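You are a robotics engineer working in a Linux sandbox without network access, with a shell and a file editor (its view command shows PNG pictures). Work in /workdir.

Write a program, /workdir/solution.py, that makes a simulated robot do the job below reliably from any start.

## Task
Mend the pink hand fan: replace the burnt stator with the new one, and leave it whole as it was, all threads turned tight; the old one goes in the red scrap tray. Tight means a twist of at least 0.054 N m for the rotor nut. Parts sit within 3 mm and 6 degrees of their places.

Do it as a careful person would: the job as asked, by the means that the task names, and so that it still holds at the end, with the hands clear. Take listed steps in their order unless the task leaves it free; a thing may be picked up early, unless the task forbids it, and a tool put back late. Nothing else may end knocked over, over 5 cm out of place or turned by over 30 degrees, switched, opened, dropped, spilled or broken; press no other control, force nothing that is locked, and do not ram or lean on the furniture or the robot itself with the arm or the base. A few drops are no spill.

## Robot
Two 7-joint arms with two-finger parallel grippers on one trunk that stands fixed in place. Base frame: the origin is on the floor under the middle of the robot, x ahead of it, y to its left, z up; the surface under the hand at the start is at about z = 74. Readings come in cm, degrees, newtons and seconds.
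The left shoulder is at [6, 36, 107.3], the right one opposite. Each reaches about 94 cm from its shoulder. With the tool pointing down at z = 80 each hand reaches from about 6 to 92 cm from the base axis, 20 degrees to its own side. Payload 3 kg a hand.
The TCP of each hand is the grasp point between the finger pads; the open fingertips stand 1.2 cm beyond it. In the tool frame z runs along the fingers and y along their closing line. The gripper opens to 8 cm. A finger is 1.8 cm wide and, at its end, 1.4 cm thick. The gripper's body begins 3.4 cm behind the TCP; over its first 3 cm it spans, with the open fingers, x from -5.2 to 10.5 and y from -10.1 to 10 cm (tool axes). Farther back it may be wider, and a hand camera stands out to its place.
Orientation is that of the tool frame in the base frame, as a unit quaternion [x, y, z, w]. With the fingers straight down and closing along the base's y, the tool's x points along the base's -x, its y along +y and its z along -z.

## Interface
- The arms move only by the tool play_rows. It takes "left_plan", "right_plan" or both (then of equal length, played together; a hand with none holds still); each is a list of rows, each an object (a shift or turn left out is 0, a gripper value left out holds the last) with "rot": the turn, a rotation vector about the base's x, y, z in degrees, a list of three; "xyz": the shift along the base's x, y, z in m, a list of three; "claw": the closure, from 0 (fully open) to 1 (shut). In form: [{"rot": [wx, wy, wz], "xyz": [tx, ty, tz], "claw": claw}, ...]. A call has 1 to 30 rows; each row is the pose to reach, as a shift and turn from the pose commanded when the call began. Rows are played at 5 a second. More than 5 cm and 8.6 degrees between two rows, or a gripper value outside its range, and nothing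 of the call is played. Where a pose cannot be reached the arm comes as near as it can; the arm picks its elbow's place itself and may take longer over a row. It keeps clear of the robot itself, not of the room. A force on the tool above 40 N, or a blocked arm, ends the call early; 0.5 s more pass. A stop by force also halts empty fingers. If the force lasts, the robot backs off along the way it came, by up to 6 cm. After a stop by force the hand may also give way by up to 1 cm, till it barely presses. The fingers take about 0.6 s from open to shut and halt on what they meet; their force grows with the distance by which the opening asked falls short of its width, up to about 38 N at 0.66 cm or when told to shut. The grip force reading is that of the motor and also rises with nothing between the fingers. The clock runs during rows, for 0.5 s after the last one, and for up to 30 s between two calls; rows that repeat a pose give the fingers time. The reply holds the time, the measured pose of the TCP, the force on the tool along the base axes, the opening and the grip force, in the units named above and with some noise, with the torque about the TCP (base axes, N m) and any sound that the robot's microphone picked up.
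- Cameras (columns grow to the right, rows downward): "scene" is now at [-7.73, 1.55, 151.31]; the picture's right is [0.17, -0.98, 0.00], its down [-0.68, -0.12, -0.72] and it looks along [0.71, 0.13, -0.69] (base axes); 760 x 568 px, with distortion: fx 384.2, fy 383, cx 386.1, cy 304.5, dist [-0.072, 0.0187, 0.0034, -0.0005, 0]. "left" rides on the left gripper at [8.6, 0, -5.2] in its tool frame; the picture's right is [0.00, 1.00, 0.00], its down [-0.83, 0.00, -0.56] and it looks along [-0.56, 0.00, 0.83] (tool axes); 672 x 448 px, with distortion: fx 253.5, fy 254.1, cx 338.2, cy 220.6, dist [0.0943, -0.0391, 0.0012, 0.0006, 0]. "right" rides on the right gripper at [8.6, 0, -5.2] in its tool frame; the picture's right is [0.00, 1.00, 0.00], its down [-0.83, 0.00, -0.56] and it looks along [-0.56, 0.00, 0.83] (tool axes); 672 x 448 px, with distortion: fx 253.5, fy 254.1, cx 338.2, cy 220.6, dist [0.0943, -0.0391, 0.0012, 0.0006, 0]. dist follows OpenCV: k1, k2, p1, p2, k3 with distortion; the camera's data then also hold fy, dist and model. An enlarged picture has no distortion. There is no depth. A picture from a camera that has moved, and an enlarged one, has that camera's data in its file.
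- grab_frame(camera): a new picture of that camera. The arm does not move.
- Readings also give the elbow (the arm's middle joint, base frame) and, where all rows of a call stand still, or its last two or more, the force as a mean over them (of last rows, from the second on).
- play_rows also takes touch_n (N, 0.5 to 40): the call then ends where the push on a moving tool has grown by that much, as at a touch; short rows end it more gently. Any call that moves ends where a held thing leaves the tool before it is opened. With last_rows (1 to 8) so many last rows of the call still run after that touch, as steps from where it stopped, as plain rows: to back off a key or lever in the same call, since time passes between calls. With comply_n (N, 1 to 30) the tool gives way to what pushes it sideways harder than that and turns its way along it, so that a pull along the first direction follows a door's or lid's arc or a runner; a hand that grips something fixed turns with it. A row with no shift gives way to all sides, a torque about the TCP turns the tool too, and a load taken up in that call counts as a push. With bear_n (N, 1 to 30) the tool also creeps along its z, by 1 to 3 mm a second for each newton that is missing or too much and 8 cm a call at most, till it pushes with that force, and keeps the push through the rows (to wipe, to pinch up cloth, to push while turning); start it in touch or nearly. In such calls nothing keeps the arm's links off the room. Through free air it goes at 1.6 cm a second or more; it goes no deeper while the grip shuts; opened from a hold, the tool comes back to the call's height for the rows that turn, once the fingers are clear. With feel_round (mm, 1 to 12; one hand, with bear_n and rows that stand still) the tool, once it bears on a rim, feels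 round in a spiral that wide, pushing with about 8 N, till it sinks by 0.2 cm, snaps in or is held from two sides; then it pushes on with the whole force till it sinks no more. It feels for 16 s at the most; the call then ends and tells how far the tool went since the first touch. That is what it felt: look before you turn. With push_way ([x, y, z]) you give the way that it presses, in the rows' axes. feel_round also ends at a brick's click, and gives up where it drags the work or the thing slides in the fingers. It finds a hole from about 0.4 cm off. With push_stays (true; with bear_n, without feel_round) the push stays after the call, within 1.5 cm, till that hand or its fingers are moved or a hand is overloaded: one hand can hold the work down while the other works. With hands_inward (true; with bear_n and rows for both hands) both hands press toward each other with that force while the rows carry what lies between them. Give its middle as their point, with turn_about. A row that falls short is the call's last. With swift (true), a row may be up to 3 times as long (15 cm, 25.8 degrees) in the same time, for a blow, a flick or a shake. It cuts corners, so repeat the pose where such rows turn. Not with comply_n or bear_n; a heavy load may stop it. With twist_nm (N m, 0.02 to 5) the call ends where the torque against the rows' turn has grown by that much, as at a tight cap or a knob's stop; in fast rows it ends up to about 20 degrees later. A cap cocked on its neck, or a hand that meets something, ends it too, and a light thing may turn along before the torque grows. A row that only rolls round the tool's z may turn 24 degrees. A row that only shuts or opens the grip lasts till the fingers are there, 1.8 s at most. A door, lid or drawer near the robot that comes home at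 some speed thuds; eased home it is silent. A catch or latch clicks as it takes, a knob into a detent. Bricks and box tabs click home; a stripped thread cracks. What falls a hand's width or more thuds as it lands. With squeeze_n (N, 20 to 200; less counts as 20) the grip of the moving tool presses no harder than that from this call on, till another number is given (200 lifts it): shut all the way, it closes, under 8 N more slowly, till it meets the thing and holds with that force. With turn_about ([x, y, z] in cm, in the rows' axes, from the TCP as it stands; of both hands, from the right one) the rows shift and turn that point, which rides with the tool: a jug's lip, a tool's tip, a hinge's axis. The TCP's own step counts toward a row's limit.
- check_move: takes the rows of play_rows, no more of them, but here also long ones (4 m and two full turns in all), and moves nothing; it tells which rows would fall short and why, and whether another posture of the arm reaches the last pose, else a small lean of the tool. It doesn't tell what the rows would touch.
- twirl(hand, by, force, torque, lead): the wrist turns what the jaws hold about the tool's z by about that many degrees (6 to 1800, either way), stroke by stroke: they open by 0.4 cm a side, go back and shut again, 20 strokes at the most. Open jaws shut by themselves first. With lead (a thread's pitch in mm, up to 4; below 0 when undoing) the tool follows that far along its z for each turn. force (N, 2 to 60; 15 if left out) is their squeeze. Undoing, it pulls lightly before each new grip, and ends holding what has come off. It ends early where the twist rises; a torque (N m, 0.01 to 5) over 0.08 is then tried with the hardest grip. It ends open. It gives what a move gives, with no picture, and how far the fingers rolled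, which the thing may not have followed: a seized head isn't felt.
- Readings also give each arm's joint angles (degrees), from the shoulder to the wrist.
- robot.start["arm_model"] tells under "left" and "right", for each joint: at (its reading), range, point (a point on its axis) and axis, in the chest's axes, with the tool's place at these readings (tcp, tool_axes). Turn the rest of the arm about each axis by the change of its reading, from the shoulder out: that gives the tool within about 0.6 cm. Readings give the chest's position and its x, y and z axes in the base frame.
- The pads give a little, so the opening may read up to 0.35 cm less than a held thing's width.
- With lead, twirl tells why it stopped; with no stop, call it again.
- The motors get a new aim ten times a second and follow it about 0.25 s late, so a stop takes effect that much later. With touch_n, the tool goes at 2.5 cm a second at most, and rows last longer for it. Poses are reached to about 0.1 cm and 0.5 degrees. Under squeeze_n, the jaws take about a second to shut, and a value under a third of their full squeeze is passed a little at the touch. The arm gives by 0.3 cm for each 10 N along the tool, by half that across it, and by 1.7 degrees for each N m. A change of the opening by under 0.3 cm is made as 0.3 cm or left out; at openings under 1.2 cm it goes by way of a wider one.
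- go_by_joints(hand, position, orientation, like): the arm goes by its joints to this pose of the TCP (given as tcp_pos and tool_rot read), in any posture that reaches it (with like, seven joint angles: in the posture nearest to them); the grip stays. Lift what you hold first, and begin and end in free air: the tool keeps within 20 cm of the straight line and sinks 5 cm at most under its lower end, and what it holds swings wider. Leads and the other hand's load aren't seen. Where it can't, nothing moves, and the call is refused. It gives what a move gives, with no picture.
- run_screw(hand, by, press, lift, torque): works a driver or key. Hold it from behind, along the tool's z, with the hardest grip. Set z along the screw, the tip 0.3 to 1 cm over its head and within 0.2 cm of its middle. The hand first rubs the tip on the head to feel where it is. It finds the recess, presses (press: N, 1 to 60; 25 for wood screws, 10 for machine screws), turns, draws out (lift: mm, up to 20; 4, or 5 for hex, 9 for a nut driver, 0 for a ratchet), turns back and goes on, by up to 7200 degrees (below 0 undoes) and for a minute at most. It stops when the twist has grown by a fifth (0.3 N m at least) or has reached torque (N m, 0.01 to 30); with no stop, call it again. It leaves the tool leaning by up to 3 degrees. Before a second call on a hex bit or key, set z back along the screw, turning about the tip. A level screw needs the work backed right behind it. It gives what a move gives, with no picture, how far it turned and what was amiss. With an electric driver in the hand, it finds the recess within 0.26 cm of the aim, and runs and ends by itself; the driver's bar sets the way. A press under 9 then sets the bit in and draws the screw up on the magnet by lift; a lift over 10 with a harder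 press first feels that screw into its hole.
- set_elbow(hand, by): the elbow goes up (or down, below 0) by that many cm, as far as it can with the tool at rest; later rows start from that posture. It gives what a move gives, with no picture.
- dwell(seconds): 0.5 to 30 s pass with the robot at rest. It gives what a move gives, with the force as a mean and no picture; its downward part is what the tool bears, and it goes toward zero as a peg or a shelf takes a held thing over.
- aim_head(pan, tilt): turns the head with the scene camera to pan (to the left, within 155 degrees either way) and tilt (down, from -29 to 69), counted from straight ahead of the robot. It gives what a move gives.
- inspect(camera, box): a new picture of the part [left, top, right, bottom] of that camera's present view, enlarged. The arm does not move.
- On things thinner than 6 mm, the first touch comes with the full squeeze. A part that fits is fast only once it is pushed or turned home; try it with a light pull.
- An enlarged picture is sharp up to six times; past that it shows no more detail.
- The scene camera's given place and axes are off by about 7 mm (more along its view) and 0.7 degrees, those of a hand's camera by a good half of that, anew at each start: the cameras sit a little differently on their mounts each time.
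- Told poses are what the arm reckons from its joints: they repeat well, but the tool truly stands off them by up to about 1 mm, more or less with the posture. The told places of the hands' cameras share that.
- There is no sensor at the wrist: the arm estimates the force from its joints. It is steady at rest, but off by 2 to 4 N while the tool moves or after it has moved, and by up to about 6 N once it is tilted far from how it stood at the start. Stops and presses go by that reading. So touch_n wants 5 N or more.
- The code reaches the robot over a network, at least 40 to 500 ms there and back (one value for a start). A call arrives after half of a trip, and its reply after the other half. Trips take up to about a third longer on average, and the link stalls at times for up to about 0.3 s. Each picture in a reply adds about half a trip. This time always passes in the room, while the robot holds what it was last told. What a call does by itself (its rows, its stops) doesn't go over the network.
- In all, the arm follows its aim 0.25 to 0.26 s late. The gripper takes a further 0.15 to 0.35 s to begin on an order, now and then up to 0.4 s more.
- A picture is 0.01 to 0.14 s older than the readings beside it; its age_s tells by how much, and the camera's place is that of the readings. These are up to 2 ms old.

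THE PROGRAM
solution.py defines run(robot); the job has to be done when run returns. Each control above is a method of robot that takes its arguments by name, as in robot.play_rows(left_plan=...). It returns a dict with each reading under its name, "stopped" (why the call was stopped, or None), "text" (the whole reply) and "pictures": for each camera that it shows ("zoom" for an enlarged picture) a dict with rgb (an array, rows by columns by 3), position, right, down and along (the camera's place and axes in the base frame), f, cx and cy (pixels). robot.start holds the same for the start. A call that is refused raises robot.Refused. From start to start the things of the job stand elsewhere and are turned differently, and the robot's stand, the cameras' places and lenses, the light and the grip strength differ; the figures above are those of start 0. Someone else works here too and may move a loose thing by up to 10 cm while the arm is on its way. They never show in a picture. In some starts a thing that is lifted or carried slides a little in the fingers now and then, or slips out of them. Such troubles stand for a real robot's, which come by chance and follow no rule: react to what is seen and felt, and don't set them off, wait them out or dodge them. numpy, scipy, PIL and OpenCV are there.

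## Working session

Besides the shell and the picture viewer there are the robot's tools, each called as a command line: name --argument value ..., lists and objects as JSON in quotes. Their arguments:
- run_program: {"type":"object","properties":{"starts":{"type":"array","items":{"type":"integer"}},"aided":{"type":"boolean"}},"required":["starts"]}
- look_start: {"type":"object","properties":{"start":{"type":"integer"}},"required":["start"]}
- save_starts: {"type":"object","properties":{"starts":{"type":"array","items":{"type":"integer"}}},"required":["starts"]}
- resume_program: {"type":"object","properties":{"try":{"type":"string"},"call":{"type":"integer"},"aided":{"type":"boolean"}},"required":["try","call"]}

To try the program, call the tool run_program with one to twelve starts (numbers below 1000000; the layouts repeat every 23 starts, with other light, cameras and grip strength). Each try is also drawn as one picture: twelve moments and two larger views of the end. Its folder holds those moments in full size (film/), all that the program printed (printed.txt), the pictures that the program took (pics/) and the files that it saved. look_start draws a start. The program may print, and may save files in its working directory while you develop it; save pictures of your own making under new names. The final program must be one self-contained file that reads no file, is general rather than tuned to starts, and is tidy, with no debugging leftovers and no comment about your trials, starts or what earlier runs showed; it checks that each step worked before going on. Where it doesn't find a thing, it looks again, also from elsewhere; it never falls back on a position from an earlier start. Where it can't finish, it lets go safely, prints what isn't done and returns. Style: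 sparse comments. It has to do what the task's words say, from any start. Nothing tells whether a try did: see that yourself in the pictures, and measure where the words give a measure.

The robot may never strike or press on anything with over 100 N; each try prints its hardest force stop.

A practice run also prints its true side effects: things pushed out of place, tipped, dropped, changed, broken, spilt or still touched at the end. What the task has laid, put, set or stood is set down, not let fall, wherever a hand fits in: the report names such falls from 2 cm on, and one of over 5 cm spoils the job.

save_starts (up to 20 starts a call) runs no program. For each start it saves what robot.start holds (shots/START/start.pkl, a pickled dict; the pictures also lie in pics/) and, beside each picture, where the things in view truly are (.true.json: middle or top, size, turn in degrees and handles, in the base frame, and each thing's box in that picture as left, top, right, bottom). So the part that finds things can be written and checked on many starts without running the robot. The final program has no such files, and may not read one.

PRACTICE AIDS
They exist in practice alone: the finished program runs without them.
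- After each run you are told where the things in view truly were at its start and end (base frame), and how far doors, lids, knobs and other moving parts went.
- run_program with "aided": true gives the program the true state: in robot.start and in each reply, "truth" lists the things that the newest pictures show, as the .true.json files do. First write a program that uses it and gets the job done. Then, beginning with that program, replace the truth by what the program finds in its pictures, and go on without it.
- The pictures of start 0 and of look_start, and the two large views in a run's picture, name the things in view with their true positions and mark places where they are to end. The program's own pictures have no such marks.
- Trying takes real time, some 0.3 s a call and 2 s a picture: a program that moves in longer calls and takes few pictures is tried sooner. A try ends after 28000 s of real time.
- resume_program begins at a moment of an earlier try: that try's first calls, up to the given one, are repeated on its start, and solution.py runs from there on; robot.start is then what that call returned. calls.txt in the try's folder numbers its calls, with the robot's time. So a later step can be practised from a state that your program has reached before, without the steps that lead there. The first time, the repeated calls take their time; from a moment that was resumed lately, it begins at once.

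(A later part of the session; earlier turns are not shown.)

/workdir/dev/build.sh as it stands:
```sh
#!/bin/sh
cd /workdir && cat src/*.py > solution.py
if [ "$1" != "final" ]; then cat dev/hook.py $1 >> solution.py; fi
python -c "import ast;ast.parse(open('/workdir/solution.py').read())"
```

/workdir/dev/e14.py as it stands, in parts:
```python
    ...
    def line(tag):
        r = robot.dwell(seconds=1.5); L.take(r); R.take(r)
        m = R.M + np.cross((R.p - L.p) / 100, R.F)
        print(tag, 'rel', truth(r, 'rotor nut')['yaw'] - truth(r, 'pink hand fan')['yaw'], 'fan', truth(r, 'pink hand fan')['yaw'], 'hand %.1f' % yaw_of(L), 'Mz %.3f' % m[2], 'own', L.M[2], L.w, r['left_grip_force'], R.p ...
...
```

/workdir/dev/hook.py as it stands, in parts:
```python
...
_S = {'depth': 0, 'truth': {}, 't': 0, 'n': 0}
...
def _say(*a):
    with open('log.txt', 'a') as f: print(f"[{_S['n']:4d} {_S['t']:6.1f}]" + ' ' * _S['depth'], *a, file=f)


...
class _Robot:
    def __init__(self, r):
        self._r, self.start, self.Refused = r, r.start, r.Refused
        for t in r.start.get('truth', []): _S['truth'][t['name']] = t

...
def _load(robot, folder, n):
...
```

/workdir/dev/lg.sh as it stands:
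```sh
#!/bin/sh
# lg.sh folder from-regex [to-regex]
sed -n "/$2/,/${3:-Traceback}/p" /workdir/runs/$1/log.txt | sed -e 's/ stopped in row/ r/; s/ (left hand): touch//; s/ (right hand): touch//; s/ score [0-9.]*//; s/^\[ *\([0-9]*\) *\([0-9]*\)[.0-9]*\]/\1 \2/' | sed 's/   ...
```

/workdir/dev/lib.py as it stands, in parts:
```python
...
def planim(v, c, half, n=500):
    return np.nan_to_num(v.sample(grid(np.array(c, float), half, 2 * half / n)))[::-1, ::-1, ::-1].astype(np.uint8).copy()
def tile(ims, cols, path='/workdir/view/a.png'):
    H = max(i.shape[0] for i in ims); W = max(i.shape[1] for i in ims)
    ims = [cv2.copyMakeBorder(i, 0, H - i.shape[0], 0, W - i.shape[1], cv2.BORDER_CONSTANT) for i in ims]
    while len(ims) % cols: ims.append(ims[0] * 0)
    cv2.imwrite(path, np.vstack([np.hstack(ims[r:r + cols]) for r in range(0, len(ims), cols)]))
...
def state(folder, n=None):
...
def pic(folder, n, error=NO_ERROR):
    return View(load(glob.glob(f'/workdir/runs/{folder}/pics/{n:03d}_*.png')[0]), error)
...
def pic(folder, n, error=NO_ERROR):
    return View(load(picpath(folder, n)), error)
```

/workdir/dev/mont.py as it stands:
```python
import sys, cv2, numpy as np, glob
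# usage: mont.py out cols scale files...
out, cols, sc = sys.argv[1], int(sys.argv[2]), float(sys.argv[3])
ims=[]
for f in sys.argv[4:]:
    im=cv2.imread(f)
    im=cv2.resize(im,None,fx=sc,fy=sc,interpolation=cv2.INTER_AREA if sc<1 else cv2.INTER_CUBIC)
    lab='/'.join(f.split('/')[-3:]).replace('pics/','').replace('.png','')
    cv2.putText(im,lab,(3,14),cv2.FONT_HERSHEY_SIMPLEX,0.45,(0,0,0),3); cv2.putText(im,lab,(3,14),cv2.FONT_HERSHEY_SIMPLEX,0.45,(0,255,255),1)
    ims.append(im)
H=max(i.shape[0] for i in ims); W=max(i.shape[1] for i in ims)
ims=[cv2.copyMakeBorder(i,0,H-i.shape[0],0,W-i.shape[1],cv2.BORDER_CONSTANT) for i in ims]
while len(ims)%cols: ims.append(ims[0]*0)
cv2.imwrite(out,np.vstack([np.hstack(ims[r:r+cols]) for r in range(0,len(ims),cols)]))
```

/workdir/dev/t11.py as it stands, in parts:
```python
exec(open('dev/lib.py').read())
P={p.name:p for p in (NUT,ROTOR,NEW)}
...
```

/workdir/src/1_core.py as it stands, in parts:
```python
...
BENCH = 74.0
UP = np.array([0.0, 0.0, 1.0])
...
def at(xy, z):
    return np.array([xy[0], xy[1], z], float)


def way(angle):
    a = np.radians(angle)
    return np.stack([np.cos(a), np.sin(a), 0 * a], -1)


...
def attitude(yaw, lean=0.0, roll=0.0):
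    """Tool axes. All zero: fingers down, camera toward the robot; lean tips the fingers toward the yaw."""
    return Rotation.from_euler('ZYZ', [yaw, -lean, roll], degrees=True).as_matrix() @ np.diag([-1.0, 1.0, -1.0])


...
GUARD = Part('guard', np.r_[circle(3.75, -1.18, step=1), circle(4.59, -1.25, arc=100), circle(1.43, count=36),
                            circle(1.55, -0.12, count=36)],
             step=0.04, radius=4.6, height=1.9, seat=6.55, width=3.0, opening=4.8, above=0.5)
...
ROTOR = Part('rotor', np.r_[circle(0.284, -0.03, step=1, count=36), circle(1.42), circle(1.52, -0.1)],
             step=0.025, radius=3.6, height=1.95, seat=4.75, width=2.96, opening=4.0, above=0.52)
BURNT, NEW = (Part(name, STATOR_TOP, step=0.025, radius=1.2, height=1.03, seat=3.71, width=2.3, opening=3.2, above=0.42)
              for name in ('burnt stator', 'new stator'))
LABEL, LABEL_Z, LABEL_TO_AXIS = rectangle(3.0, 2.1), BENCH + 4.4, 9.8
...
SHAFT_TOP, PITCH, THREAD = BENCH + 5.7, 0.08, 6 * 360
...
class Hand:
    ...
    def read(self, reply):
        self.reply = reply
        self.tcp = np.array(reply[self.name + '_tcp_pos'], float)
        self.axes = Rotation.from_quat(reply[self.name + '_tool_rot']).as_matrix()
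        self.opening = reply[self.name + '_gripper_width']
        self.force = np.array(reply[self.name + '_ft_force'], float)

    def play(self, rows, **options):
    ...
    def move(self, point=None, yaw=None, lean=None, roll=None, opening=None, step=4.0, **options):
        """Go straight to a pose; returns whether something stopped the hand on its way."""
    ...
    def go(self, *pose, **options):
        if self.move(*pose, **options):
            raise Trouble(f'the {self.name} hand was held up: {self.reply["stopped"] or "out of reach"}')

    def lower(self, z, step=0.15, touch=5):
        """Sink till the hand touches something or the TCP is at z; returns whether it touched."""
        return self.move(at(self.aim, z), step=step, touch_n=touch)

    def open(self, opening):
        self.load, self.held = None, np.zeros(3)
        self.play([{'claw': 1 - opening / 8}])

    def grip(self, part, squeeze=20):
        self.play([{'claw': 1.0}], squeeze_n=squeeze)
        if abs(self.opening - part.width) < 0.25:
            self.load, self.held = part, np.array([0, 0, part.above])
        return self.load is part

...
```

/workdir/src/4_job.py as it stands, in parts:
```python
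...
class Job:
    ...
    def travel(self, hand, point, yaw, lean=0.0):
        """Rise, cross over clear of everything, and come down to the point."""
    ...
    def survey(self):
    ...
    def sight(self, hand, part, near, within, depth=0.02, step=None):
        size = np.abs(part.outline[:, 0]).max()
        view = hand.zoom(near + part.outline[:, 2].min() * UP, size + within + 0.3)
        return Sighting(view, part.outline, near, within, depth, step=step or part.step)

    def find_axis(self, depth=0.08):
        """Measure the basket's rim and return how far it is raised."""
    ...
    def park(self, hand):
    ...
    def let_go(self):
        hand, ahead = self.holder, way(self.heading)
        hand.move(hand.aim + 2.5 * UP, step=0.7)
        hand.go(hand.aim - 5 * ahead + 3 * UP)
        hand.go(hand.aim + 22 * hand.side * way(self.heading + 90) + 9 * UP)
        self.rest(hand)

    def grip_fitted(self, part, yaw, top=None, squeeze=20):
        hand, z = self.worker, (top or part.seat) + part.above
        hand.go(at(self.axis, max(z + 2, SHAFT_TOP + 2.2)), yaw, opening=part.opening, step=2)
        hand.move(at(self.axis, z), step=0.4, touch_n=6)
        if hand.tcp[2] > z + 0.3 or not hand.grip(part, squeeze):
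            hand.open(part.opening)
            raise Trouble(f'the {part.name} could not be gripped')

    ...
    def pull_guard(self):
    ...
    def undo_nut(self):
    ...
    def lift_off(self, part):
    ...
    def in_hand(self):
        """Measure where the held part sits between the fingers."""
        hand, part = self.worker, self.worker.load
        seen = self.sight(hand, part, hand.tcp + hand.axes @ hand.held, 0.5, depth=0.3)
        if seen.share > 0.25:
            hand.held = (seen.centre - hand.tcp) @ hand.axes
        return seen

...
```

```bash
cd /workdir && cat > dev/x2.py <<'EOF'


def experiment(robot):
    job = Job(robot); job.survey(); job.pull_guard(); job.undo_nut()
    hand = job.worker
    for part, first in ((ROTOR, SHAFT_TOP + 0.8), (BURNT, SHAFT_TOP + 1.03)):
        job.lift_off(part)
        hand.go(at(job.axis, BENCH + 14))
        job.find_axis(); job.in_hand()
        for d in [(.12, 0), (-.15, 0), (.18, .1), (0, .15), (-.1, -.15), (.2, 0), (0.08, -.08), (-.2, 0.1)]:
            off = attitude(*hand.angles) @ hand.held; a = job.axis.copy(); miss = np.array([*d, 0])
            hand.go(at(a, first + 1.0) - off + miss, step=2)
            for h in (0.5, 0.25): hand.go(at(a, first + h) - off + miss)
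            hand.move(at(a, part.seat - 0.5) - off + miss, step=0.12, touch_n=5)
            t = hand.tcp + off; log = ['%.2f' % (t[2] - part.seat)]
            for k in range(2):
                if t[2] - part.seat < 0.2: break
                t0 = _S['t']
                hand.play([{}] * 5, bear_n=8, feel_round=3)
                t = hand.tcp + off; log.append('%.2f %s %.0fs' % (t[2] - part.seat, (t - a)[:2], _S['t'] - t0))
                log.append([l for l in hand.reply['text'].split('\n') if 'fel' in l or 'sank' in l or 'feel' in l])
            hand.move(at(hand.aim, first + 1.2), step=0.4)
            hand.go(at(a, BENCH + 14)); job.find_axis(); job.in_hand()
            _say('TRY', part.name[:5], d, log, 'fan moved', (job.axis - a)[:2], 'held', hand.held)
        if part is ROTOR: job.park(hand)
EOF
dev/build.sh dev/x2.py
```

```text
(no output)
```

run_program --starts '[104,17]' --aided true

```text
start 104: the program ran to its end; ended at 467 s after 269 calls; force stops 0; side effects: rework burnt is still touched; picture: runs/030_start104/film.png
truly, at the start (base frame, cm): new stator middle [82.4, 27.4, 74.6], turned 87.0 degrees; white rotor middle [79.2, 16.0, 77.8], turned -90.0 degrees; front guard middle [79.0, 16.0, 79.6], turned -90.0 degrees; rework scrap top [77.0, -9.0, 74.4], turned -90.0 degrees; red scrap tray middle [77.0, -9.0, 75.5], turned -90.0 degrees; pink hand fan middle [74.8, 16.0, 77.2], turned -90.0 degrees; spare part peg middle [73.0, 33.0, 74.6], turned -90.0 degrees
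truly, at the end (base frame, cm): new stator middle [82.4, 27.4, 74.6], turned 87.0 degrees; white rotor middle [79.0, 42.0, 75.0], turned -90.0 degrees; rotor nut middle [81.2, 34.0, 74.5], turned 26.0 degrees; front guard middle [61.2, 32.0, 75.0], turned 90.0 degrees; burnt stator middle [79.0, 15.8, 87.3], turned -89.0 degrees; rework scrap top [77.0, -9.0, 74.4], turned -90.0 degrees; pink hand fan middle [74.6, 16.0, 77.2], turned -90.0 degrees; leaflet middle [100.8, 15.0, 87.3], turned -88.0 degrees; spare part peg middle [73.0, 33.0, 74.6], turned -90.0 degrees; red scrap tray middle [77.0, -9.0, 75.5], turned -90.0 degrees

start 17: the program ran to its end; ended at 67 s after 33 calls; force stops 1, the hardest at 40 N; side effects: rework fan is still touched; rework guard is still touched; picture: runs/030_start17/film.png
truly, at the start (base frame, cm): new stator middle [68.4, 23.0, 74.6], turned -20.0 degrees; white rotor middle [74.2, -4.0, 77.8], turned -90.0 degrees; front guard middle [74.0, -4.0, 79.6], turned -90.0 degrees; rework scrap top [72.0, -29.0, 74.4], turned -90.0 degrees; red scrap tray middle [72.0, -29.0, 75.5], turned -90.0 degrees; pink hand fan middle [69.8, -4.0, 77.2], turned -90.0 degrees; spare part peg middle [68.0, 13.0, 74.6], turned -90.0 degrees
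truly, at the end (base frame, cm): new stator middle [68.4, 23.0, 74.6], turned -20.0 degrees; white rotor middle [74.1, -4.1, 77.8], turned -90.0 degrees; front guard middle [73.9, -4.0, 79.6], turned -90.0 degrees; rework scrap top [72.0, -29.0, 74.4], turned -90.0 degrees; pink hand fan middle [69.7, -4.1, 77.2], turned -90.0 degrees; spare part peg middle [68.0, 13.0, 74.6], turned -90.0 degrees; leaflet middle [99.4, 1.7, 87.3], turned -100.0 degrees; red scrap tray middle [72.0, -29.0, 75.5], turned -90.0 degrees
EXC Trouble the right hand was held up: stopped in row 7 (left hand): the force on the tool passed its limit at 40 N (the readings are from after the stop); the commanded pose is now the measured one ['experiment', 'pull_guard', 'go']
```

```bash
cd /workdir && for s in 104 17; do echo "== $s"; grep -E "TRY" runs/030_start$s/log.txt | cut -c19-420; done
```

```text
== 104
rotor (0.12, 0) ['1.76', '0.06 [0.01 0.06] 4s', ['stopped in row 5 (left hand): it sank and bears again, or is held from two sides; the commanded pose is now the measured one']] fan moved [0.03 0.03] held [-0.11 -0.    0.45]
rotor (-0.15, 0) ['0.04'] fan moved [-0.15  0.  ] held [-0.15  0.    0.48]
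rotor (0.18, 0.1) ['1.59', '0.05 [-0.17  0.17] 6s', ['stopped in row 5 (left hand): it sank and bears again, or is held from two sides; the commanded pose is now the measured one']] fan moved [-0.21  0.1 ] held [-0.02 -0.    0.4 ]
rotor (0, 0.15) ['1.73', '0.10 [ 0.15 -0.3 ] 9s', ['stopped in row 5 (left hand): it sank and bears again, or is held from two sides; the commanded pose is now the measured one']] fan moved [ 0.2  -0.28] held [-0.11  0.    0.45]
rotor (-0.1, -0.15) ['1.72', '0.02 [-0.07  0.02] 4s', ['stopped in row 5 (left hand): it sank and bears again, or is held from two sides; the commanded pose is now the measured one']] fan moved [-0.06  0.03] held [-0.09 -0.    0.43]
rotor (0.2, 0) ['1.83', '0.06 [ 0.13 -0.02] 5s', ['stopped in row 5 (left hand): it sank and bears again, or is held from two sides; the commanded pose is now the measured one']] fan moved [ 0.11 -0.03] held [-0.34  0.01  0.56]
rotor (0.08, -0.08) ['-0.05'] fan moved [-0.16  0.04] held [-0.32  0.01  0.55]
rotor (-0.2, 0.1) ['1.78', '-0.11 [0.1  0.21] 6s', ['stopped in row 5 (left hand): it sank and bears again, or is held from two sides; the commanded pose is now the measured one']] fan moved [-0.14  0.2 ] held [-0.07 -0.01  0.4 ]
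burnt (0.12, 0) ['1.16', '0.03 [ 0.27 -0.01] 2s', ['stopped in row 5 (left hand): it sank and bears again, or is held from two sides; the commanded pose is now the measured one']] fan moved [ 0.3  -0.02] held [0.04 0.   0.35]
burnt (-0.15, 0) ['0.05'] fan moved [-0.11 -0.04] held [0.04 0.   0.35]
burnt (0.18, 0.1) ['1.16', '0.01 [0.25 0.08] 3s', ['stopped in row 5 (left hand): it sank and bears again, or is held from two sides; the commanded pose is now the measured one']] fan moved [0.24 0.07] held [ 0.03 -0.    0.34]
burnt (0, 0.15) ['0.03'] fan moved [-0.04  0.15] held [ 0.06 -0.01  0.31]
burnt (-0.1, -0.15) ['0.06'] fan moved [-0.08 -0.22] held [ 0.06 -0.    0.31]
burnt (0.2, 0) ['2.78', '-0.00 [ 0.09 -0.03] 4s', ['stopped in row 5 (left hand): it sank and bears again, or is held from two sides; the commanded pose is now the measured one']] fan moved [ 0.03 -0.06] held [ 0.13 -0.    0.23]
burnt (0.08, -0.08) ['1.15', '0.04 [-0.01 -0.01] 3s', ['stopped in row 5 (left hand): it sank and bears again, or is held from two sides; the commanded pose is now the measured one']] fan moved [-0.01 -0.02] held [ 0.09 -0.    0.24]
burnt (-0.2, 0.1) ['1.06', '-0.04 [-0.4   0.16] 9s', ['stopped in row 5 (left hand): it sank and bears again, or is held from two sides; the commanded pose is now the measured one']] fan moved [-0.36  0.17] held [ 0.12 -0.    0.17]
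== 17
```

```bash
cd /workdir && dev/lg.sh 030_start17 "pull_guard" | head -12; sed -n '26,34p' runs/030_start17/calls.txt; ls runs/030_start17/film; grep -n "bear_n\|push_stays" -r dev/*.py | head; python dev/mont.py view/a.png 2 0.8 runs/030_start17/film/*1[01]*.png
```

```text
21 32 pull_guard
21 32 take_hold
27 55 ! r 12 [65.11, -4.04, 79.68] [3.1, 0.5, 2.4]
29 58 = sight <[74.06 -3.96 80.54] share 0.76> guard true [74. -4. 80.6] yaw -90.0 tilt 0
29 58 grip_fitted guard 179.79
33 66 ! r 7 (left hand): the force on the tool passed its limit at 40 N (the readings are from after the stop) [74.01, -4.01, 81.17] [0.1, -0.2, 0.2]
33 66 raised Trouble the right hand was held up: r 7 (left hand): the force on the tool passed its limit at 40 N (the readings are from after the stop); the commanded pose is now the measured one
33 66 Traceback (most recent call last):
 job = Job(robot); job.survey(); job.pull_guard(); job.undo_nut()
 ~~~~~~~~~~~~~~^^
 File "solution.py", line 1094, in g
 out = f(self, *a, **k)
26 52.9 s play_rows
27 55.9 s play_rows
28 58.6 s play_rows
29 58.8 s inspect
30 61.0 s play_rows
31 62.9 s play_rows
32 64.7 s play_rows
33 66.7 s play_rows
00_0s.png
01_8s.png
02_14s.png
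03_19s.png
04_29s.png
05_38s.png
06_38s.png
07_48s.png
08_56s.png
09_61s.png
10_67s.png
11_67s.png
dev/e3.py:13:    R.play([{}] * 10, bear_n=25, push_way=[0, 0, -1], push_stays=True)
dev/x2.py:19:                hand.play([{}] * 5, bear_n=8, feel_round=3)
```

View /workdir/runs/030_start17/film.png

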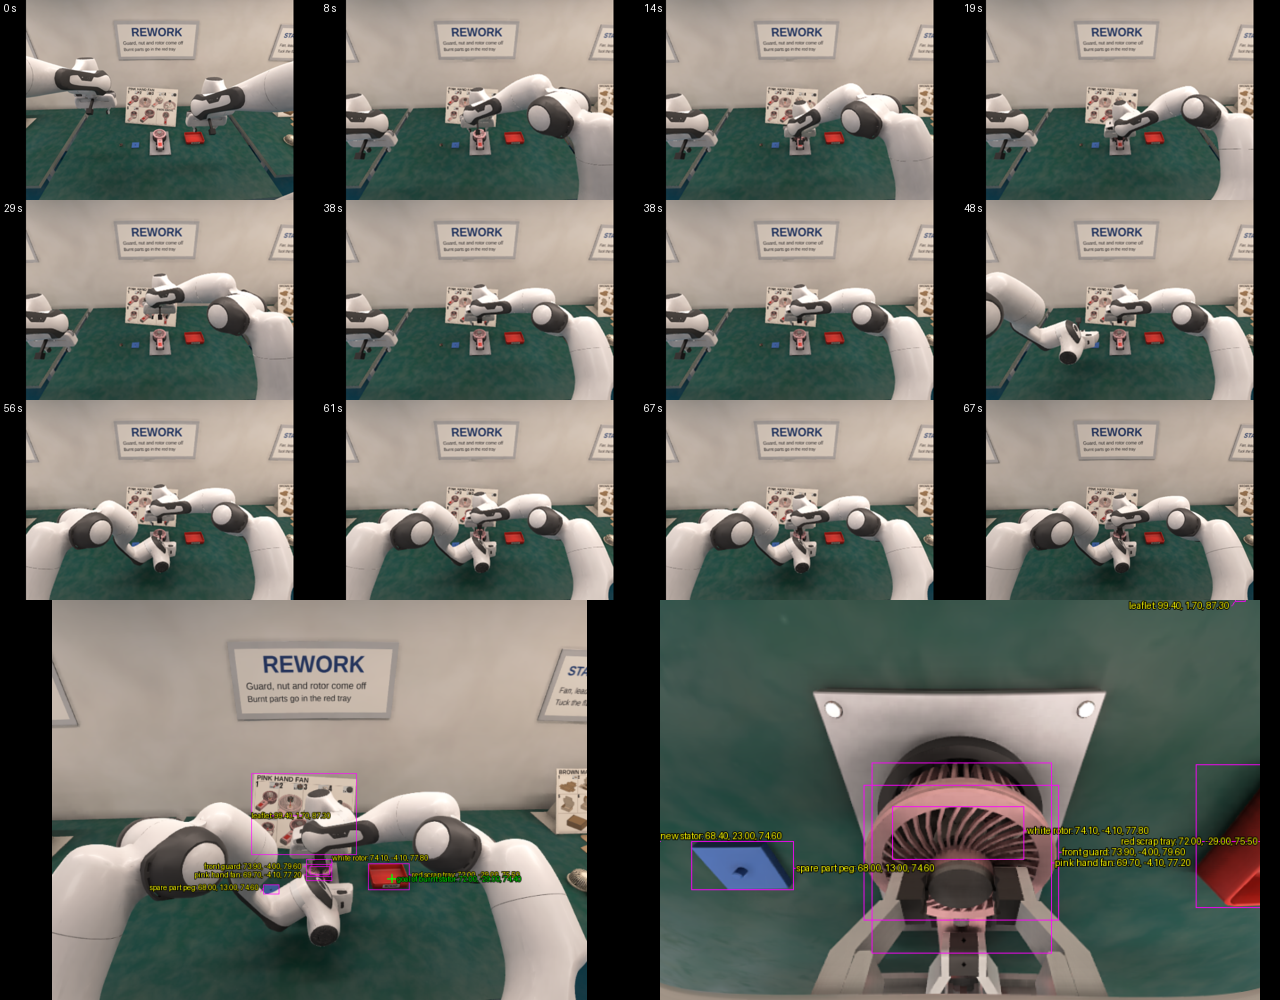

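```bash
cd /workdir && cat > dev/t12.py <<'EOF'
exec(open('dev/lib.py').read())
f='028_start103'; job=state(f,21); h=job.worker
print(job.axis)
ims=[]
for v in job.overviews[:1]+[pic(f,7,h.error)]:
    im=planim(v,at(job.axis-[5,0,0],78.4),10,600)
    for k in range(0,15):
        y=int(300+(k-5)*30); cv2.line(im,(180,y),(200,y),(0,255,255),1); cv2.putText(im,str(k),(155,y+4),0,0.4,(0,255,255))
    for k in range(-4,5):
        cv2.line(im,(300+30*k,570),(300+30*k,590),(0,255,255),1)
    ims.append(im)
tile(ims,2)
EOF
python dev/t12.py
```

```text
[68.982  1.104 78.4  ]
```

View /workdir/view/a.png

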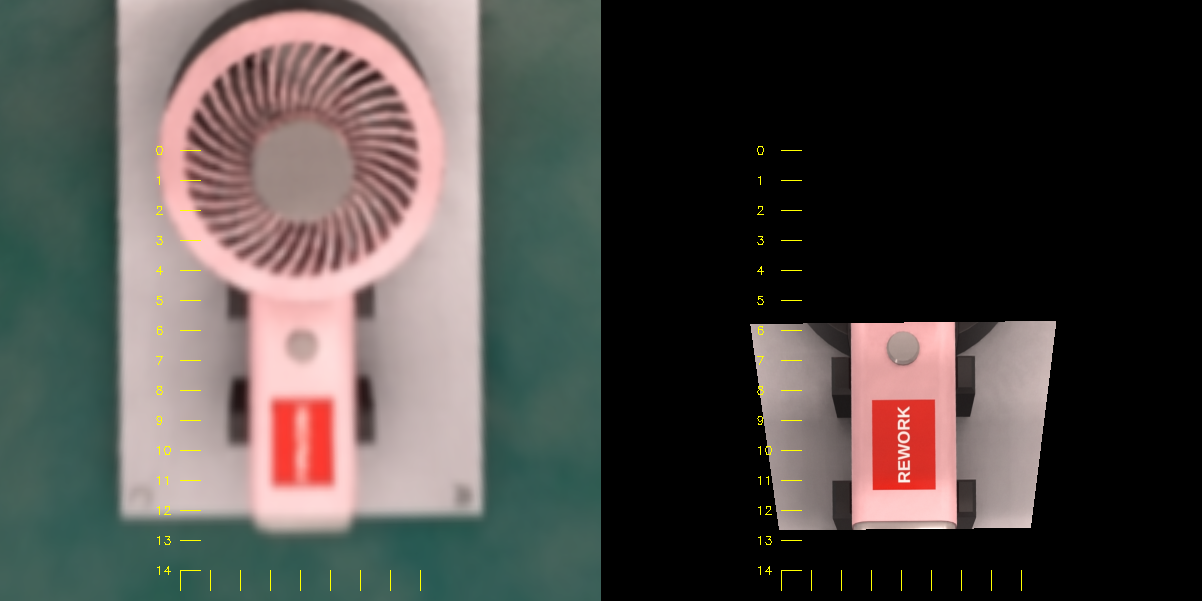

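```bash
cd /workdir && cat > dev/x3.py <<'EOF'


def experiment(robot):
    job = Job(robot); job.survey()
    hand, other = job.worker, job.holder
    for rep, (back, bear, turn) in enumerate(((9, 25, 0), (8.5, 15, 0), (8.5, 25, 15), (8.5, 8, -25))):
        ahead = way(job.heading); point = at(job.axis - back * ahead, LABEL_Z + 1.3)
        job.travel(hand, at(job.axis, BENCH + 14), job.heading - 180 * hand.side)
        other.go(point - 5 * ahead + 22 * other.side * way(job.heading + 90) + 14 * UP, job.heading, 70, -180 * other.side, opening=0)
        other.go(point - 5 * ahead + 5 * UP); other.go(point + 1.2 * UP, step=2); other.lower(point[2] - 0.7)
        other.play([{}] * 10, bear_n=bear, push_way=[0, 0, -1], push_stays=True)
        job.axis = job.sight(hand, GUARD, at(job.axis, GUARD.seat), 0.8).centre
        job.grip_fitted(GUARD, hand.angles[0], squeeze=35)
        z0 = hand.aim[2]; log = []
        for k in range(16):
            hand.play([{'xyz': [0, 0, 0.001]}] * 3); r = hand.reply
            log.append('%.2f:%.0f/%.0f(%.2f)' % (hand.tcp[2] - z0, hand.force[2], r[other.name + '_ft_force'][2], r[other.name + '_tcp_pos'][2] - point[2]))
            if 'pop' in r['text'] or r['stopped']: break
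        _say('PULL', back, bear, ' '.join(log))
        hand.aim = hand.tcp; hand.move(hand.aim + 2 * UP, step=1)
        job.let_go()
        hand.go(yaw=hand.angles[0] + turn)
        hand.move(at(hand.aim, GUARD.seat), step=0.12, touch_n=5)
        hand.open(GUARD.opening); hand.go(hand.aim + 3 * UP, step=1); hand.open(0)
        hand.lower(GUARD.seat + 0.8); z0 = hand.tcp[2]; log = []
        for k in range(14):
            hand.play([{'xyz': [0, 0, -0.001]}] * 3); r = hand.reply
            log.append('%.2f:%.0f' % (hand.tcp[2] - GUARD.seat, hand.force[2]))
            if 'snap' in r['text'] or r['stopped'] or hand.force[2] > 33: break
        _say('PUSH', turn, ' '.join(log), 'snap' in r['text'])
        hand.play([{'xyz': [0, 0, 0.02]}]); hand.aim = hand.tcp; hand.open(6.5)
EOF
dev/build.sh dev/x3.py
```

```text
(no output)
```

run_program --starts '[17,101,110]' --aided true

```text
start 17: the program ran to its end; ended at 417 s after 238 calls; force stops 2, the hardest at 40 N; side effects: none; picture: runs/031_start17/film.png
truly, at the start (base frame, cm): new stator middle [68.4, 23.0, 74.6], turned -20.0 degrees; white rotor middle [74.2, -4.0, 77.8], turned -90.0 degrees; front guard middle [74.0, -4.0, 79.6], turned -90.0 degrees; rework scrap top [72.0, -29.0, 74.4], turned -90.0 degrees; red scrap tray middle [72.0, -29.0, 75.5], turned -90.0 degrees; pink hand fan middle [69.8, -4.0, 77.2], turned -90.0 degrees; spare part peg middle [68.0, 13.0, 74.6], turned -90.0 degrees
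truly, at the end (base frame, cm): new stator middle [68.4, 23.0, 74.6], turned -20.0 degrees; white rotor middle [74.9, -4.0, 78.5], turned -83.0 degrees; rotor nut middle [74.7, -4.0, 80.1], turned -90.0 degrees; front guard middle [73.8, -3.9, 80.8], turned -111.0 degrees; rework scrap top [72.0, -29.0, 74.4], turned -90.0 degrees; pink hand fan middle [70.7, -4.0, 77.6], turned -90.0 degrees; spare part peg middle [68.0, 13.0, 74.6], turned -90.0 degrees; leaflet middle [99.4, 1.7, 87.3], turned -100.0 degrees; red scrap tray middle [72.0, -29.0, 75.5], turned -90.0 degrees

start 101: the program ran to its end; ended at 383 s after 238 calls; force stops 0; side effects: none; picture: runs/031_start101/film.png
truly, at the start (base frame, cm): new stator middle [78.4, 33.8, 74.6], turned -160.0 degrees; white rotor middle [74.2, 16.0, 77.8], turned -90.0 degrees; front guard middle [74.0, 16.0, 79.6], turned -90.0 degrees; rework scrap top [72.0, -9.0, 74.4], turned -90.0 degrees; spare part peg middle [68.0, 33.0, 74.6], turned -90.0 degrees; red scrap tray middle [72.0, -9.0, 75.5], turned -90.0 degrees; pink hand fan middle [69.9, 16.0, 77.2], turned -90.0 degrees
truly, at the end (base frame, cm): new stator middle [78.4, 33.8, 74.6], turned -160.0 degrees; white rotor middle [74.3, 15.8, 77.8], turned -92.0 degrees; front guard middle [74.1, 15.8, 79.6], turned -84.0 degrees; rework scrap top [72.0, -9.0, 74.4], turned -90.0 degrees; pink hand fan middle [69.9, 15.9, 77.2], turned -91.0 degrees; spare part peg middle [68.0, 33.0, 74.6], turned -90.0 degrees; leaflet middle [98.6, 19.8, 87.3], turned -86.0 degrees; red scrap tray middle [72.0, -9.0, 75.5], turned -90.0 degrees

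start 110: the program ran to its end; ended at 462 s after 276 calls; force stops 0; side effects: none; picture: runs/031_start110/film.png
truly, at the start (base frame, cm): new stator middle [53.3, 16.6, 74.6], turned 30.0 degrees; white rotor middle [79.2, 11.0, 77.8], turned -90.0 degrees; front guard middle [79.0, 11.0, 79.6], turned -90.0 degrees; rework scrap top [77.0, -14.0, 74.4], turned -90.0 degrees; red scrap tray middle [77.0, -14.0, 75.5], turned -90.0 degrees; pink hand fan middle [74.8, 11.0, 77.2], turned -90.0 degrees; spare part peg middle [73.0, 28.0, 74.6], turned -90.0 degrees
truly, at the end (base frame, cm): new stator middle [53.3, 16.6, 74.6], turned 30.0 degrees; white rotor middle [79.4, 11.0, 77.8], turned -89.0 degrees; front guard middle [79.2, 11.1, 79.7], turned -101.0 degrees; rework scrap top [77.0, -14.0, 74.4], turned -90.0 degrees; pink hand fan middle [75.0, 11.0, 77.2], turned -89.0 degrees; spare part peg middle [73.0, 28.0, 74.6], turned -90.0 degrees; leaflet middle [102.1, 21.5, 87.3], turned -103.0 degrees; red scrap tray middle [77.0, -14.0, 75.5], turned -90.0 degrees
```

```bash
cd /workdir && for s in 17 101 110; do echo "== $s"; grep -E "PULL|PUSH" runs/031_start$s/log.txt | cut -c14-420; done
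```

```text
== 17
 PULL 9 25 0.12:-0/25(-0.07) 0.12:-2/25(-0.07) 0.12:-4/25(-0.07) 0.12:-6/25(-0.07) 0.54:1/25(-0.07)
 PUSH 0 1.42:2 1.41:4 1.40:6 1.40:7 1.40:9 1.39:11 1.39:12 1.37:14 1.37:16 1.36:17 1.36:19 1.36:20 1.26:22 True
 PULL 8.5 15 0.04:-0/15(-0.04) 0.04:-3/15(-0.04) 0.05:-6/16(-0.04) 0.12:-7/16(-0.01) 0.13:-8/16(-0.01) 0.29:-8/16(0.04) 0.43:-8/15(0.09) 0.53:-8/16(0.12) 0.67:-8/16(0.15) 0.73:-8/16(0.18) 0.85:-8/15(0.22) 0.92:-8/16(0.25) 1.04:-8/16(0.31) 1.12:-8/17(0.33) 1.24:-7/14(0.35) 1.38:-8/16(0.41)
 PUSH 0 1.29:2 1.28:4 1.28:6 1.28:7 1.28:9 1.27:11 1.27:12 1.27:13 1.27:16 1.26:17 1.26:18 1.26:21 1.26:22 1.26:24 False
 PULL 8.5 25 -0.05:-1/25(-0.05) -0.05:-3/25(-0.05) -0.05:-6/25(-0.05) -0.04:-9/25(-0.05) 0.06:-9/25(-0.02) 0.12:-10/26(0.02) 0.21:-14/27(0.04) 0.38:-13/26(0.12) 0.45:-12/25(0.15) 0.54:-13/26(0.16) 0.60:-13/26(0.18) 0.80:-12/26(0.24) 0.81:-13/26(0.25) 0.91:-13/27(0.29) 1.07:-14/26(0.36) 1.21:-12/26(0.41)
 PUSH 15 1.40:2 1.38:4 1.37:6 1.36:8 1.36:9 1.36:11 1.35:12 1.35:14 1.34:16 1.34:18 1.34:20 1.34:20 1.33:21 1.33:23 False
 PULL 8.5 8 0.03:-2/9(-0.03) 0.06:-3/8(-0.01) 0.20:-4/9(0.03) 0.34:-6/7(0.06) 0.44:-6/9(0.10) 0.51:-6/9(0.15) 0.65:-6/8(0.20) 0.67:-6/8(0.23) 0.81:-6/8(0.28) 0.92:-5/8(0.30) 1.00:-6/8(0.32) 1.14:-5/7(0.40) 1.23:-5/7(0.43) 1.37:-6/8(0.46) 1.40:-6/9(0.47) 1.56:-6/9(0.52)
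 PUSH -25 2.57:2 2.56:4 2.55:6 2.55:7 2.54:9 2.53:10 2.54:13 2.53:14 2.53:16 2.53:17 2.53:17 2.52:19 2.52:21 2.51:22 False
== 101
 PULL 9 25 -0.07:-0/24(-0.05) -0.07:-1/24(-0.05) -0.07:-3/24(-0.05) 0.37:0/24(-0.05)
 PUSH 0 1.38:3 1.38:5 1.37:7 1.37:8 1.36:10 1.36:12 1.35:13 1.35:15 1.34:17 1.34:19 1.33:21 1.32:22 1.23:22 True
 PULL 8.5 15 0.04:0/15(-0.05) 0.04:-3/15(-0.05) 0.05:-5/15(-0.05) 0.12:-6/16(-0.02) 0.22:-7/16(0.02) 0.24:-8/16(0.02) 0.42:-7/15(0.07) 0.59:-9/16(0.13) 0.68:-8/16(0.17) 0.72:-9/16(0.18) 0.83:-8/15(0.22) 0.99:-8/14(0.27) 1.09:-8/15(0.29) 1.16:-9/15(0.32) 1.22:-9/16(0.35) 1.33:-9/15(0.38)
 PUSH 0 1.26:4 1.25:6 1.25:8 1.25:10 1.24:11 1.24:13 1.24:15 1.24:17 1.24:19 1.23:21 1.23:23 1.24:25 1.24:27 1.24:28 False
 PULL 8.5 25 0.08:0/26(-0.05) 0.08:-2/25(-0.05) 0.08:-4/26(-0.05) 0.08:-6/26(-0.05) 0.08:-7/26(-0.05) 0.09:-8/26(-0.04) 0.16:-10/26(-0.01) 0.19:-10/27(0.00) 0.25:-11/26(0.00) 0.47:-12/26(0.10) 0.57:-12/26(0.14) 0.71:-13/26(0.19) 0.72:-13/26(0.20) 0.91:-14/25(0.25) 1.12:-14/26(0.32) 1.13:-15/26(0.33)
 PUSH 15 1.38:3 1.38:5 1.37:7 1.37:8 1.36:10 1.34:12 1.33:13 1.33:15 1.32:17 1.32:19 1.31:20 1.32:22 1.33:22 1.22:23 True
 PULL 8.5 8 0.07:-2/8(-0.03) 0.19:-3/8(0.00) 0.26:-5/8(0.05) 0.36:-6/9(0.09) 0.50:-4/8(0.12) 0.55:-5/8(0.14) 0.67:-5/9(0.20) 0.87:-4/9(0.25) 0.92:-4/8(0.26) 0.99:-4/8(0.30) 1.03:-4/8(0.31) 1.22:-6/8(0.37) 1.27:-6/8(0.39) 1.36:-7/8(0.42) 1.50:-6/8(0.46) 1.56:-7/8(0.48)
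 PUSH -25 1.25:2 1.25:4 1.24:6 1.24:8 1.23:10 1.24:11 1.24:13 1.24:15 1.23:17 1.23:18 1.23:20 1.23:22 1.22:24 1.22:26 False
== 110
 PULL 9 25 -0.04:0/24(-0.02) -0.04:-1/25(-0.02) -0.04:-3/24(-0.02) 0.44:-0/24(-0.02)
 PUSH 0 1.35:3 1.35:5 1.34:6 1.33:8 1.32:8 1.32:11 1.32:12 1.31:13 1.31:15 1.32:16 1.32:16 1.32:17 1.32:19 1.31:21 False
 PULL 8.5 15 0.05:1/16(-0.03) 0.16:0/16(-0.03) 0.32:0/16(-0.03) 0.35:0/16(-0.03) 0.49:1/16(-0.03) 0.63:0/16(-0.03) 0.66:0/16(-0.03) 0.77:0/16(-0.03) 0.86:-0/16(-0.03) 1.02:-0/16(-0.03) 1.16:-0/16(-0.03) 1.16:-0/16(-0.03) 1.26:-0/16(-0.03) 1.38:0/16(-0.03) 1.49:0/16(-0.03) 1.61:-0/16(-0.03)
 PUSH 0 1.38:4 1.38:6 1.37:8 1.37:9 1.36:10 1.32:12 1.31:14 1.31:15 1.31:17 1.30:18 1.30:20 1.30:20 1.29:22 1.28:23 False
 PULL 8.5 25 0.09:0/26(-0.02) 0.23:0/26(-0.02) 0.30:0/26(-0.02) 0.42:1/26(-0.02) 0.50:1/26(-0.02) 0.62:1/26(-0.02) 0.70:0/26(-0.02) 0.81:0/26(-0.02) 0.92:1/26(-0.02) 1.00:1/26(-0.02) 1.05:0/26(-0.02) 1.25:-1/26(-0.02) 1.30:-0/26(-0.02) 1.41:-1/26(-0.02) 1.45:-1/26(-0.02) 1.61:-0/26(-0.02)
 PUSH 15 1.35:4 1.35:5 1.34:7 1.34:8 1.33:10 1.33:12 1.33:13 1.32:14 1.32:16 1.31:18 1.30:19 1.30:21 1.29:23 1.29:24 False
 PULL 8.5 8 0.04:-0/8(-0.03) 0.23:0/8(-0.03) 0.34:-0/8(-0.03) 0.42:-0/8(-0.03) 0.54:0/8(-0.03) 0.59:0/8(-0.03) 0.70:0/8(-0.03) 0.81:1/8(-0.03) 0.92:1/8(-0.03) 1.02:1/8(-0.03) 1.09:1/8(-0.03) 1.21:1/8(-0.03) 1.34:0/8(-0.03) 1.40:0/8(-0.03) 1.55:0/8(-0.03) 1.54:0/8(-0.03)
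 PUSH -25 1.33:3 1.33:5 1.32:7 1.32:8 1.31:10 1.31:12 1.30:13 1.30:15 1.33:17 1.32:18 1.32:20 1.32:22 1.31:24 1.31:23 False
```

```bash
cd /workdir; grep -n -B3 -A2 "limit at" runs/031_start17/log.txt | cut -c1-200; grep -h "heard" runs/031_start17/log.txt runs/031_start101/log.txt | cut -c1-140; for d in runs/02[6-9]_* runs/030*; do grep -H "pop" $d/log.txt | head -1 | sed 's/.log.txt.*pop..//; s/runs.//' ; done | cut -c1-70 | head -30 | paste - - 
```

```text
30-[ 132  241.2] = sight <[74.22 -3.87 80.53] share 0.76 score 0.53> guard true [74.1 -3.9 80.6] yaw -90.0 tilt 0
31-[ 132  241.2] grip_fitted guard 179.77
32-[ 151  267.7] PULL 8.5 25 -0.05:-1/25(-0.05) -0.05:-3/25(-0.05) -0.05:-6/25(-0.05) -0.04:-9/25(-0.05) 0.06:-9/25(-0.02) 0.12:-10/26(0.02) 0.21:-14/27(0.04) 0.38:-13/26(0.12) 0.45:-12/25(0.15) 0.54:
33:[ 152  269.1]   ! stopped in row 2 (left hand): the force on the tool passed its limit at 40 N (the readings are from after the stop)  [74.28, -3.84, 84.1] [0.7, -1.0, -0.7]
34-[ 152  269.1] let_go
35-[ 160  290.1]   ! stopped in row 27 (right hand): touch  [74.17, -3.86, 81.2] [-0.2, -0.5, 0.5]
--
39-[ 189  338.6] = sight <[73.97 -3.82 80.54] share 0.61 score 0.48> guard true [73.9 -3.9 80.6] yaw -88.0 tilt 0
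40-[ 189  338.6] grip_fitted guard 179.77
41-[ 208  365.1] PULL 8.5 8 0.03:-2/9(-0.03) 0.06:-3/8(-0.01) 0.20:-4/9(0.03) 0.34:-6/7(0.06) 0.44:-6/9(0.10) 0.51:-6/9(0.15) 0.65:-6/8(0.20) 0.67:-6/8(0.23) 0.81:-6/8(0.28) 0.92:-5/8(0.30) 1.00:-6/8(
42:[ 209  366.5]   ! stopped in row 2 (left hand): the force on the tool passed its limit at 40 N (the readings are from after the stop) ['heard: pop'] [73.98, -3.77, 84.44] [-0.1, -0.7, -0.9]
43-[ 209  366.5] let_go
44-[ 218  387.9]   ! stopped in row 4 (right hand): touch  [73.94, -3.84, 82.32] [-1.1, -0.6, 1.5]
[  37   68.4]   !  ['heard: pop'] [74.08, -3.92, 81.6] [0.1, -0.4, 0.8]
[  63  115.5]   !  ['heard: snap'] [74.25, -3.85, 81.81] [-6.1, -2.4, 21.6]
[ 209  366.5]   ! stopped in row 2 (left hand): the force on the tool passed its limit at 40 N (the readings are from after the stop) ['hear
[  36   62.1]   !  ['heard: pop'] [74.0, 15.94, 81.43] [0.0, 0.2, 0.4]
[  62  106.0]   !  ['heard: snap'] [74.18, 15.86, 81.78] [-5.8, 1.8, 22.2]
[ 151  241.8]   !  ['heard: pop'] [74.1, 15.94, 84.58] [-0.2, 0.6, 0.1]
[ 178  288.7]   !  ['heard: snap'] [74.28, 15.87, 81.77] [-3.3, 2.3, 23.2]
026_start0	026_start1
026_start19	027_start1 [69.05, 6.0, 82.2] [-0.3, 0.5, -0.3]
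027_start13 [64.08, 15.93, 82.26] [-1.6, -0.9, -2.0]	027_start14 [63.96, -4.0, 82.26] [-1.1, 1.2, 0.4]
027_start17 [74.01, -3.93, 82.28] [-0.6, 0.1, -1.2]	027_start19 [74.06, 6.11, 82.34] [1.0, -0.3, -0.1]
027_start2 [79.03, 16.01, 82.29] [-0.7, -0.7, -0.9]	027_start3 [78.88, -3.92, 82.25] [-0.8, -0.1, -0.3]
027_start8 [63.93, 5.99, 82.27] [0.7, -1.2, -1.1]	028_start100 [64.01, 5.97, 82.22] [-0.6, -1.5, -0.2]
028_start101 [73.93, 15.92, 82.23] [1.3, -0.2, -0.6]	028_start102 [78.89, 16.0, 82.26] [1.4, -0.6, -0.3]
028_start103 [69.0, 1.06, 82.21] [0.9, 0.7, 1.7]	028_start104 [79.13, 15.99, 82.22] [-0.1, -0.3, 1.9]
028_start105 [63.94, 15.98, 82.31] [-0.4, 0.5, 0.2]	028_start106 [64.09, -3.95, 82.28] [0.4, 1.1, -1.0]
028_start107 [68.92, 15.84, 82.26] [0.1, 1.0, 0.5]	028_start108 [69.02, 1.09, 82.28] [-2.0, -0.5, 0.1]
028_start109 [74.06, -4.1, 82.27] [1.5, -0.7, 0.0]	028_start110 [78.9, 10.98, 82.28] [-0.4, 0.4, 0.3]
028_start111 [73.97, 5.91, 82.34] [-0.2, 0.9, -0.4]	029_start100 [64.04, 5.88, 82.34] [-0.3, -0.5, -1.4]
029_start104 [79.18, 16.12, 82.22] [1.2, -0.1, -0.2]	029_start106 [63.99, -3.93, 82.28] [0.1, -1.0, -2.1]
029_start17 [74.12, -3.89, 82.3] [0.0, -0.3, -0.3]	030_start104 [79.13, 16.03, 82.22] [1.1, 1.0, 0.1]
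```

```bash
cd /workdir && cat > dev/x4.py <<'EOF'


def experiment(robot):
    job = _load(robot, '030_start17', 29)
    hand, other = job.worker, job.holder
    hand.read(robot.start); hand.aim = hand.tcp; hand.load = GUARD; z0 = hand.tcp[2]
    def note(r):
        return '%.2f:%.0f,%.0f,%.0f/%.0f%s' % (hand.tcp[2] - z0, *hand.force, r[other.name + '_ft_force'][2], ' POP' if 'pop' in r['text'] else '')
    log = [note(robot.start), str(hand.tcp), str(hand.opening)]
    for k in range(9):
        hand.play([{'xyz': [0, 0, 0.001]}] * 3); log.append(note(hand.reply))
        if 'POP' in log[-1]: break
    print(' '.join(log)); log = []
    if 'pop' in hand.reply['text']: return
    for rot in ([3, 0, 0], [-6, 0, 0], [3, 0, 0], [0, 3, 0], [0, -6, 0], [0, 3, 0], [0, 0, 5], [0, 0, -10]):
        hand.play([{'rot': (np.array(rot) * k / 4).tolist()} for k in (1, 2, 3, 4, 4, 4)], turn_about=[0, 0, -2]); log.append(str(rot) + note(hand.reply))
        if 'POP' in log[-1]: break
    print(' '.join(log))
EOF
sed -i 's/^        for t in r.start.get/        self.resumed = "arm_model" not in r.start\n        for t in r.start.get/' dev/hook.py; dev/build.sh dev/x4.py
```

```text
(no output)
```

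resume_program --try "030_start17" --call 32 --aided true

```text
start 17: the program ran to its end; ended at 75 s after 8 calls; force stops 0; side effects: rework fan is still touched; rework guard is still touched; picture: runs/032_start17/film.png
truly, at the start (base frame, cm): new stator middle [68.4, 23.0, 74.6], turned -20.0 degrees; white rotor middle [74.2, -4.0, 77.8], turned -90.0 degrees; front guard middle [74.0, -4.0, 79.6], turned -90.0 degrees; rework scrap top [72.0, -29.0, 74.4], turned -90.0 degrees; red scrap tray middle [72.0, -29.0, 75.5], turned -90.0 degrees; pink hand fan middle [69.8, -4.0, 77.2], turned -90.0 degrees; spare part peg middle [68.0, 13.0, 74.6], turned -90.0 degrees
truly, at the end (base frame, cm): new stator middle [68.4, 23.0, 74.6], turned -20.0 degrees; white rotor middle [74.1, -4.1, 77.8], turned -91.0 degrees; rotor nut middle [74.0, -4.1, 79.4], turned -90.0 degrees; front guard middle [73.9, -4.0, 80.4], turned -90.0 degrees; rework scrap top [72.0, -29.0, 74.4], turned -90.0 degrees; pink hand fan middle [69.8, -4.1, 77.2], turned -90.0 degrees; spare part peg middle [68.0, 13.0, 74.6], turned -90.0 degrees; leaflet middle [99.4, 1.7, 87.3], turned -100.0 degrees; red scrap tray middle [72.0, -29.0, 75.5], turned -90.0 degrees
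0.00:2,0,2/25 [74.12 -4.01 81.13] 3.0 0.00:3,1,1/25 0.00:4,1,-1/25 0.01:4,2,-3/25 0.01:5,2,-5/25 0.01:5,0,-6/25 0.04:5,1,-7/26 0.08:5,0,-7/25 0.73:-0,-0,-0/24 POP
```

```bash
cd /workdir && cat > dev/x4.py <<'EOF'


def experiment(robot):
    job = _load(robot, '030_start17', 29)
    hand, other = job.worker, job.holder
    hand.read(robot.start); hand.aim = hand.tcp; hand.load = GUARD; z0 = hand.tcp[2]; home = hand.tcp.copy()
    def note(r):
        return '%.2f:%.0f,%.0f,%.0f/%.0f%s' % (hand.tcp[2] - z0, *hand.force, r[other.name + '_ft_force'][2], ' POP' if 'pop' in r['text'] else '')
    for rep, rots in enumerate(([], [[2, 0, 0], [2, 0, 0], [-6, 0, 0], [-2, 0, 0]], [[0, 2, 0], [0, 2, 0], [0, -6, 0], [0, -2, 0]], [[0, 0, 4], [0, 0, -8]], [])):
        log = []
        for k in range(9 if rots else 14):
            hand.play([{'xyz': [0, 0, 0.001]}] * 3); log.append(note(hand.reply))
            if 'POP' in log[-1]: break
        for rot in rots:
            if 'POP' in log[-1]: break
            hand.play([{'rot': (np.array(rot) * k / 4).tolist()} for k in (1, 2, 3, 4, 4, 4)], turn_about=[0, 0, -2]); log.append(str(rot) + note(hand.reply) + str(hand.reply[hand.name + '_moment']))
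        print(rep, ' '.join(log)); popped = 'POP' in log[-1]
        hand.aim, hand.aim_axes = hand.tcp, hand.axes
        hand.move(at(home, hand.tcp[2])); hand.move(at(home, hand.tcp[2]))
        hand.move(at(home, z0 - 0.5), step=0.1, touch_n=5)
        hand.open(4.8)
        if popped:
            hand.go(at(home, z0 + 3), step=1); hand.open(0); hand.lower(GUARD.seat + 0.8)
            hand.play([{}] * 10, bear_n=30); print('  push', hand.force, 'snap' in hand.reply['text'])
            hand.move(hand.aim + 2.5 * UP, step=0.7); hand.go(at(home, z0 + 3), opening=4.8)
        hand.go(home, step=1); hand.grip(GUARD, 35)
EOF
dev/build.sh dev/x4.py
```

```text
(no output)
```

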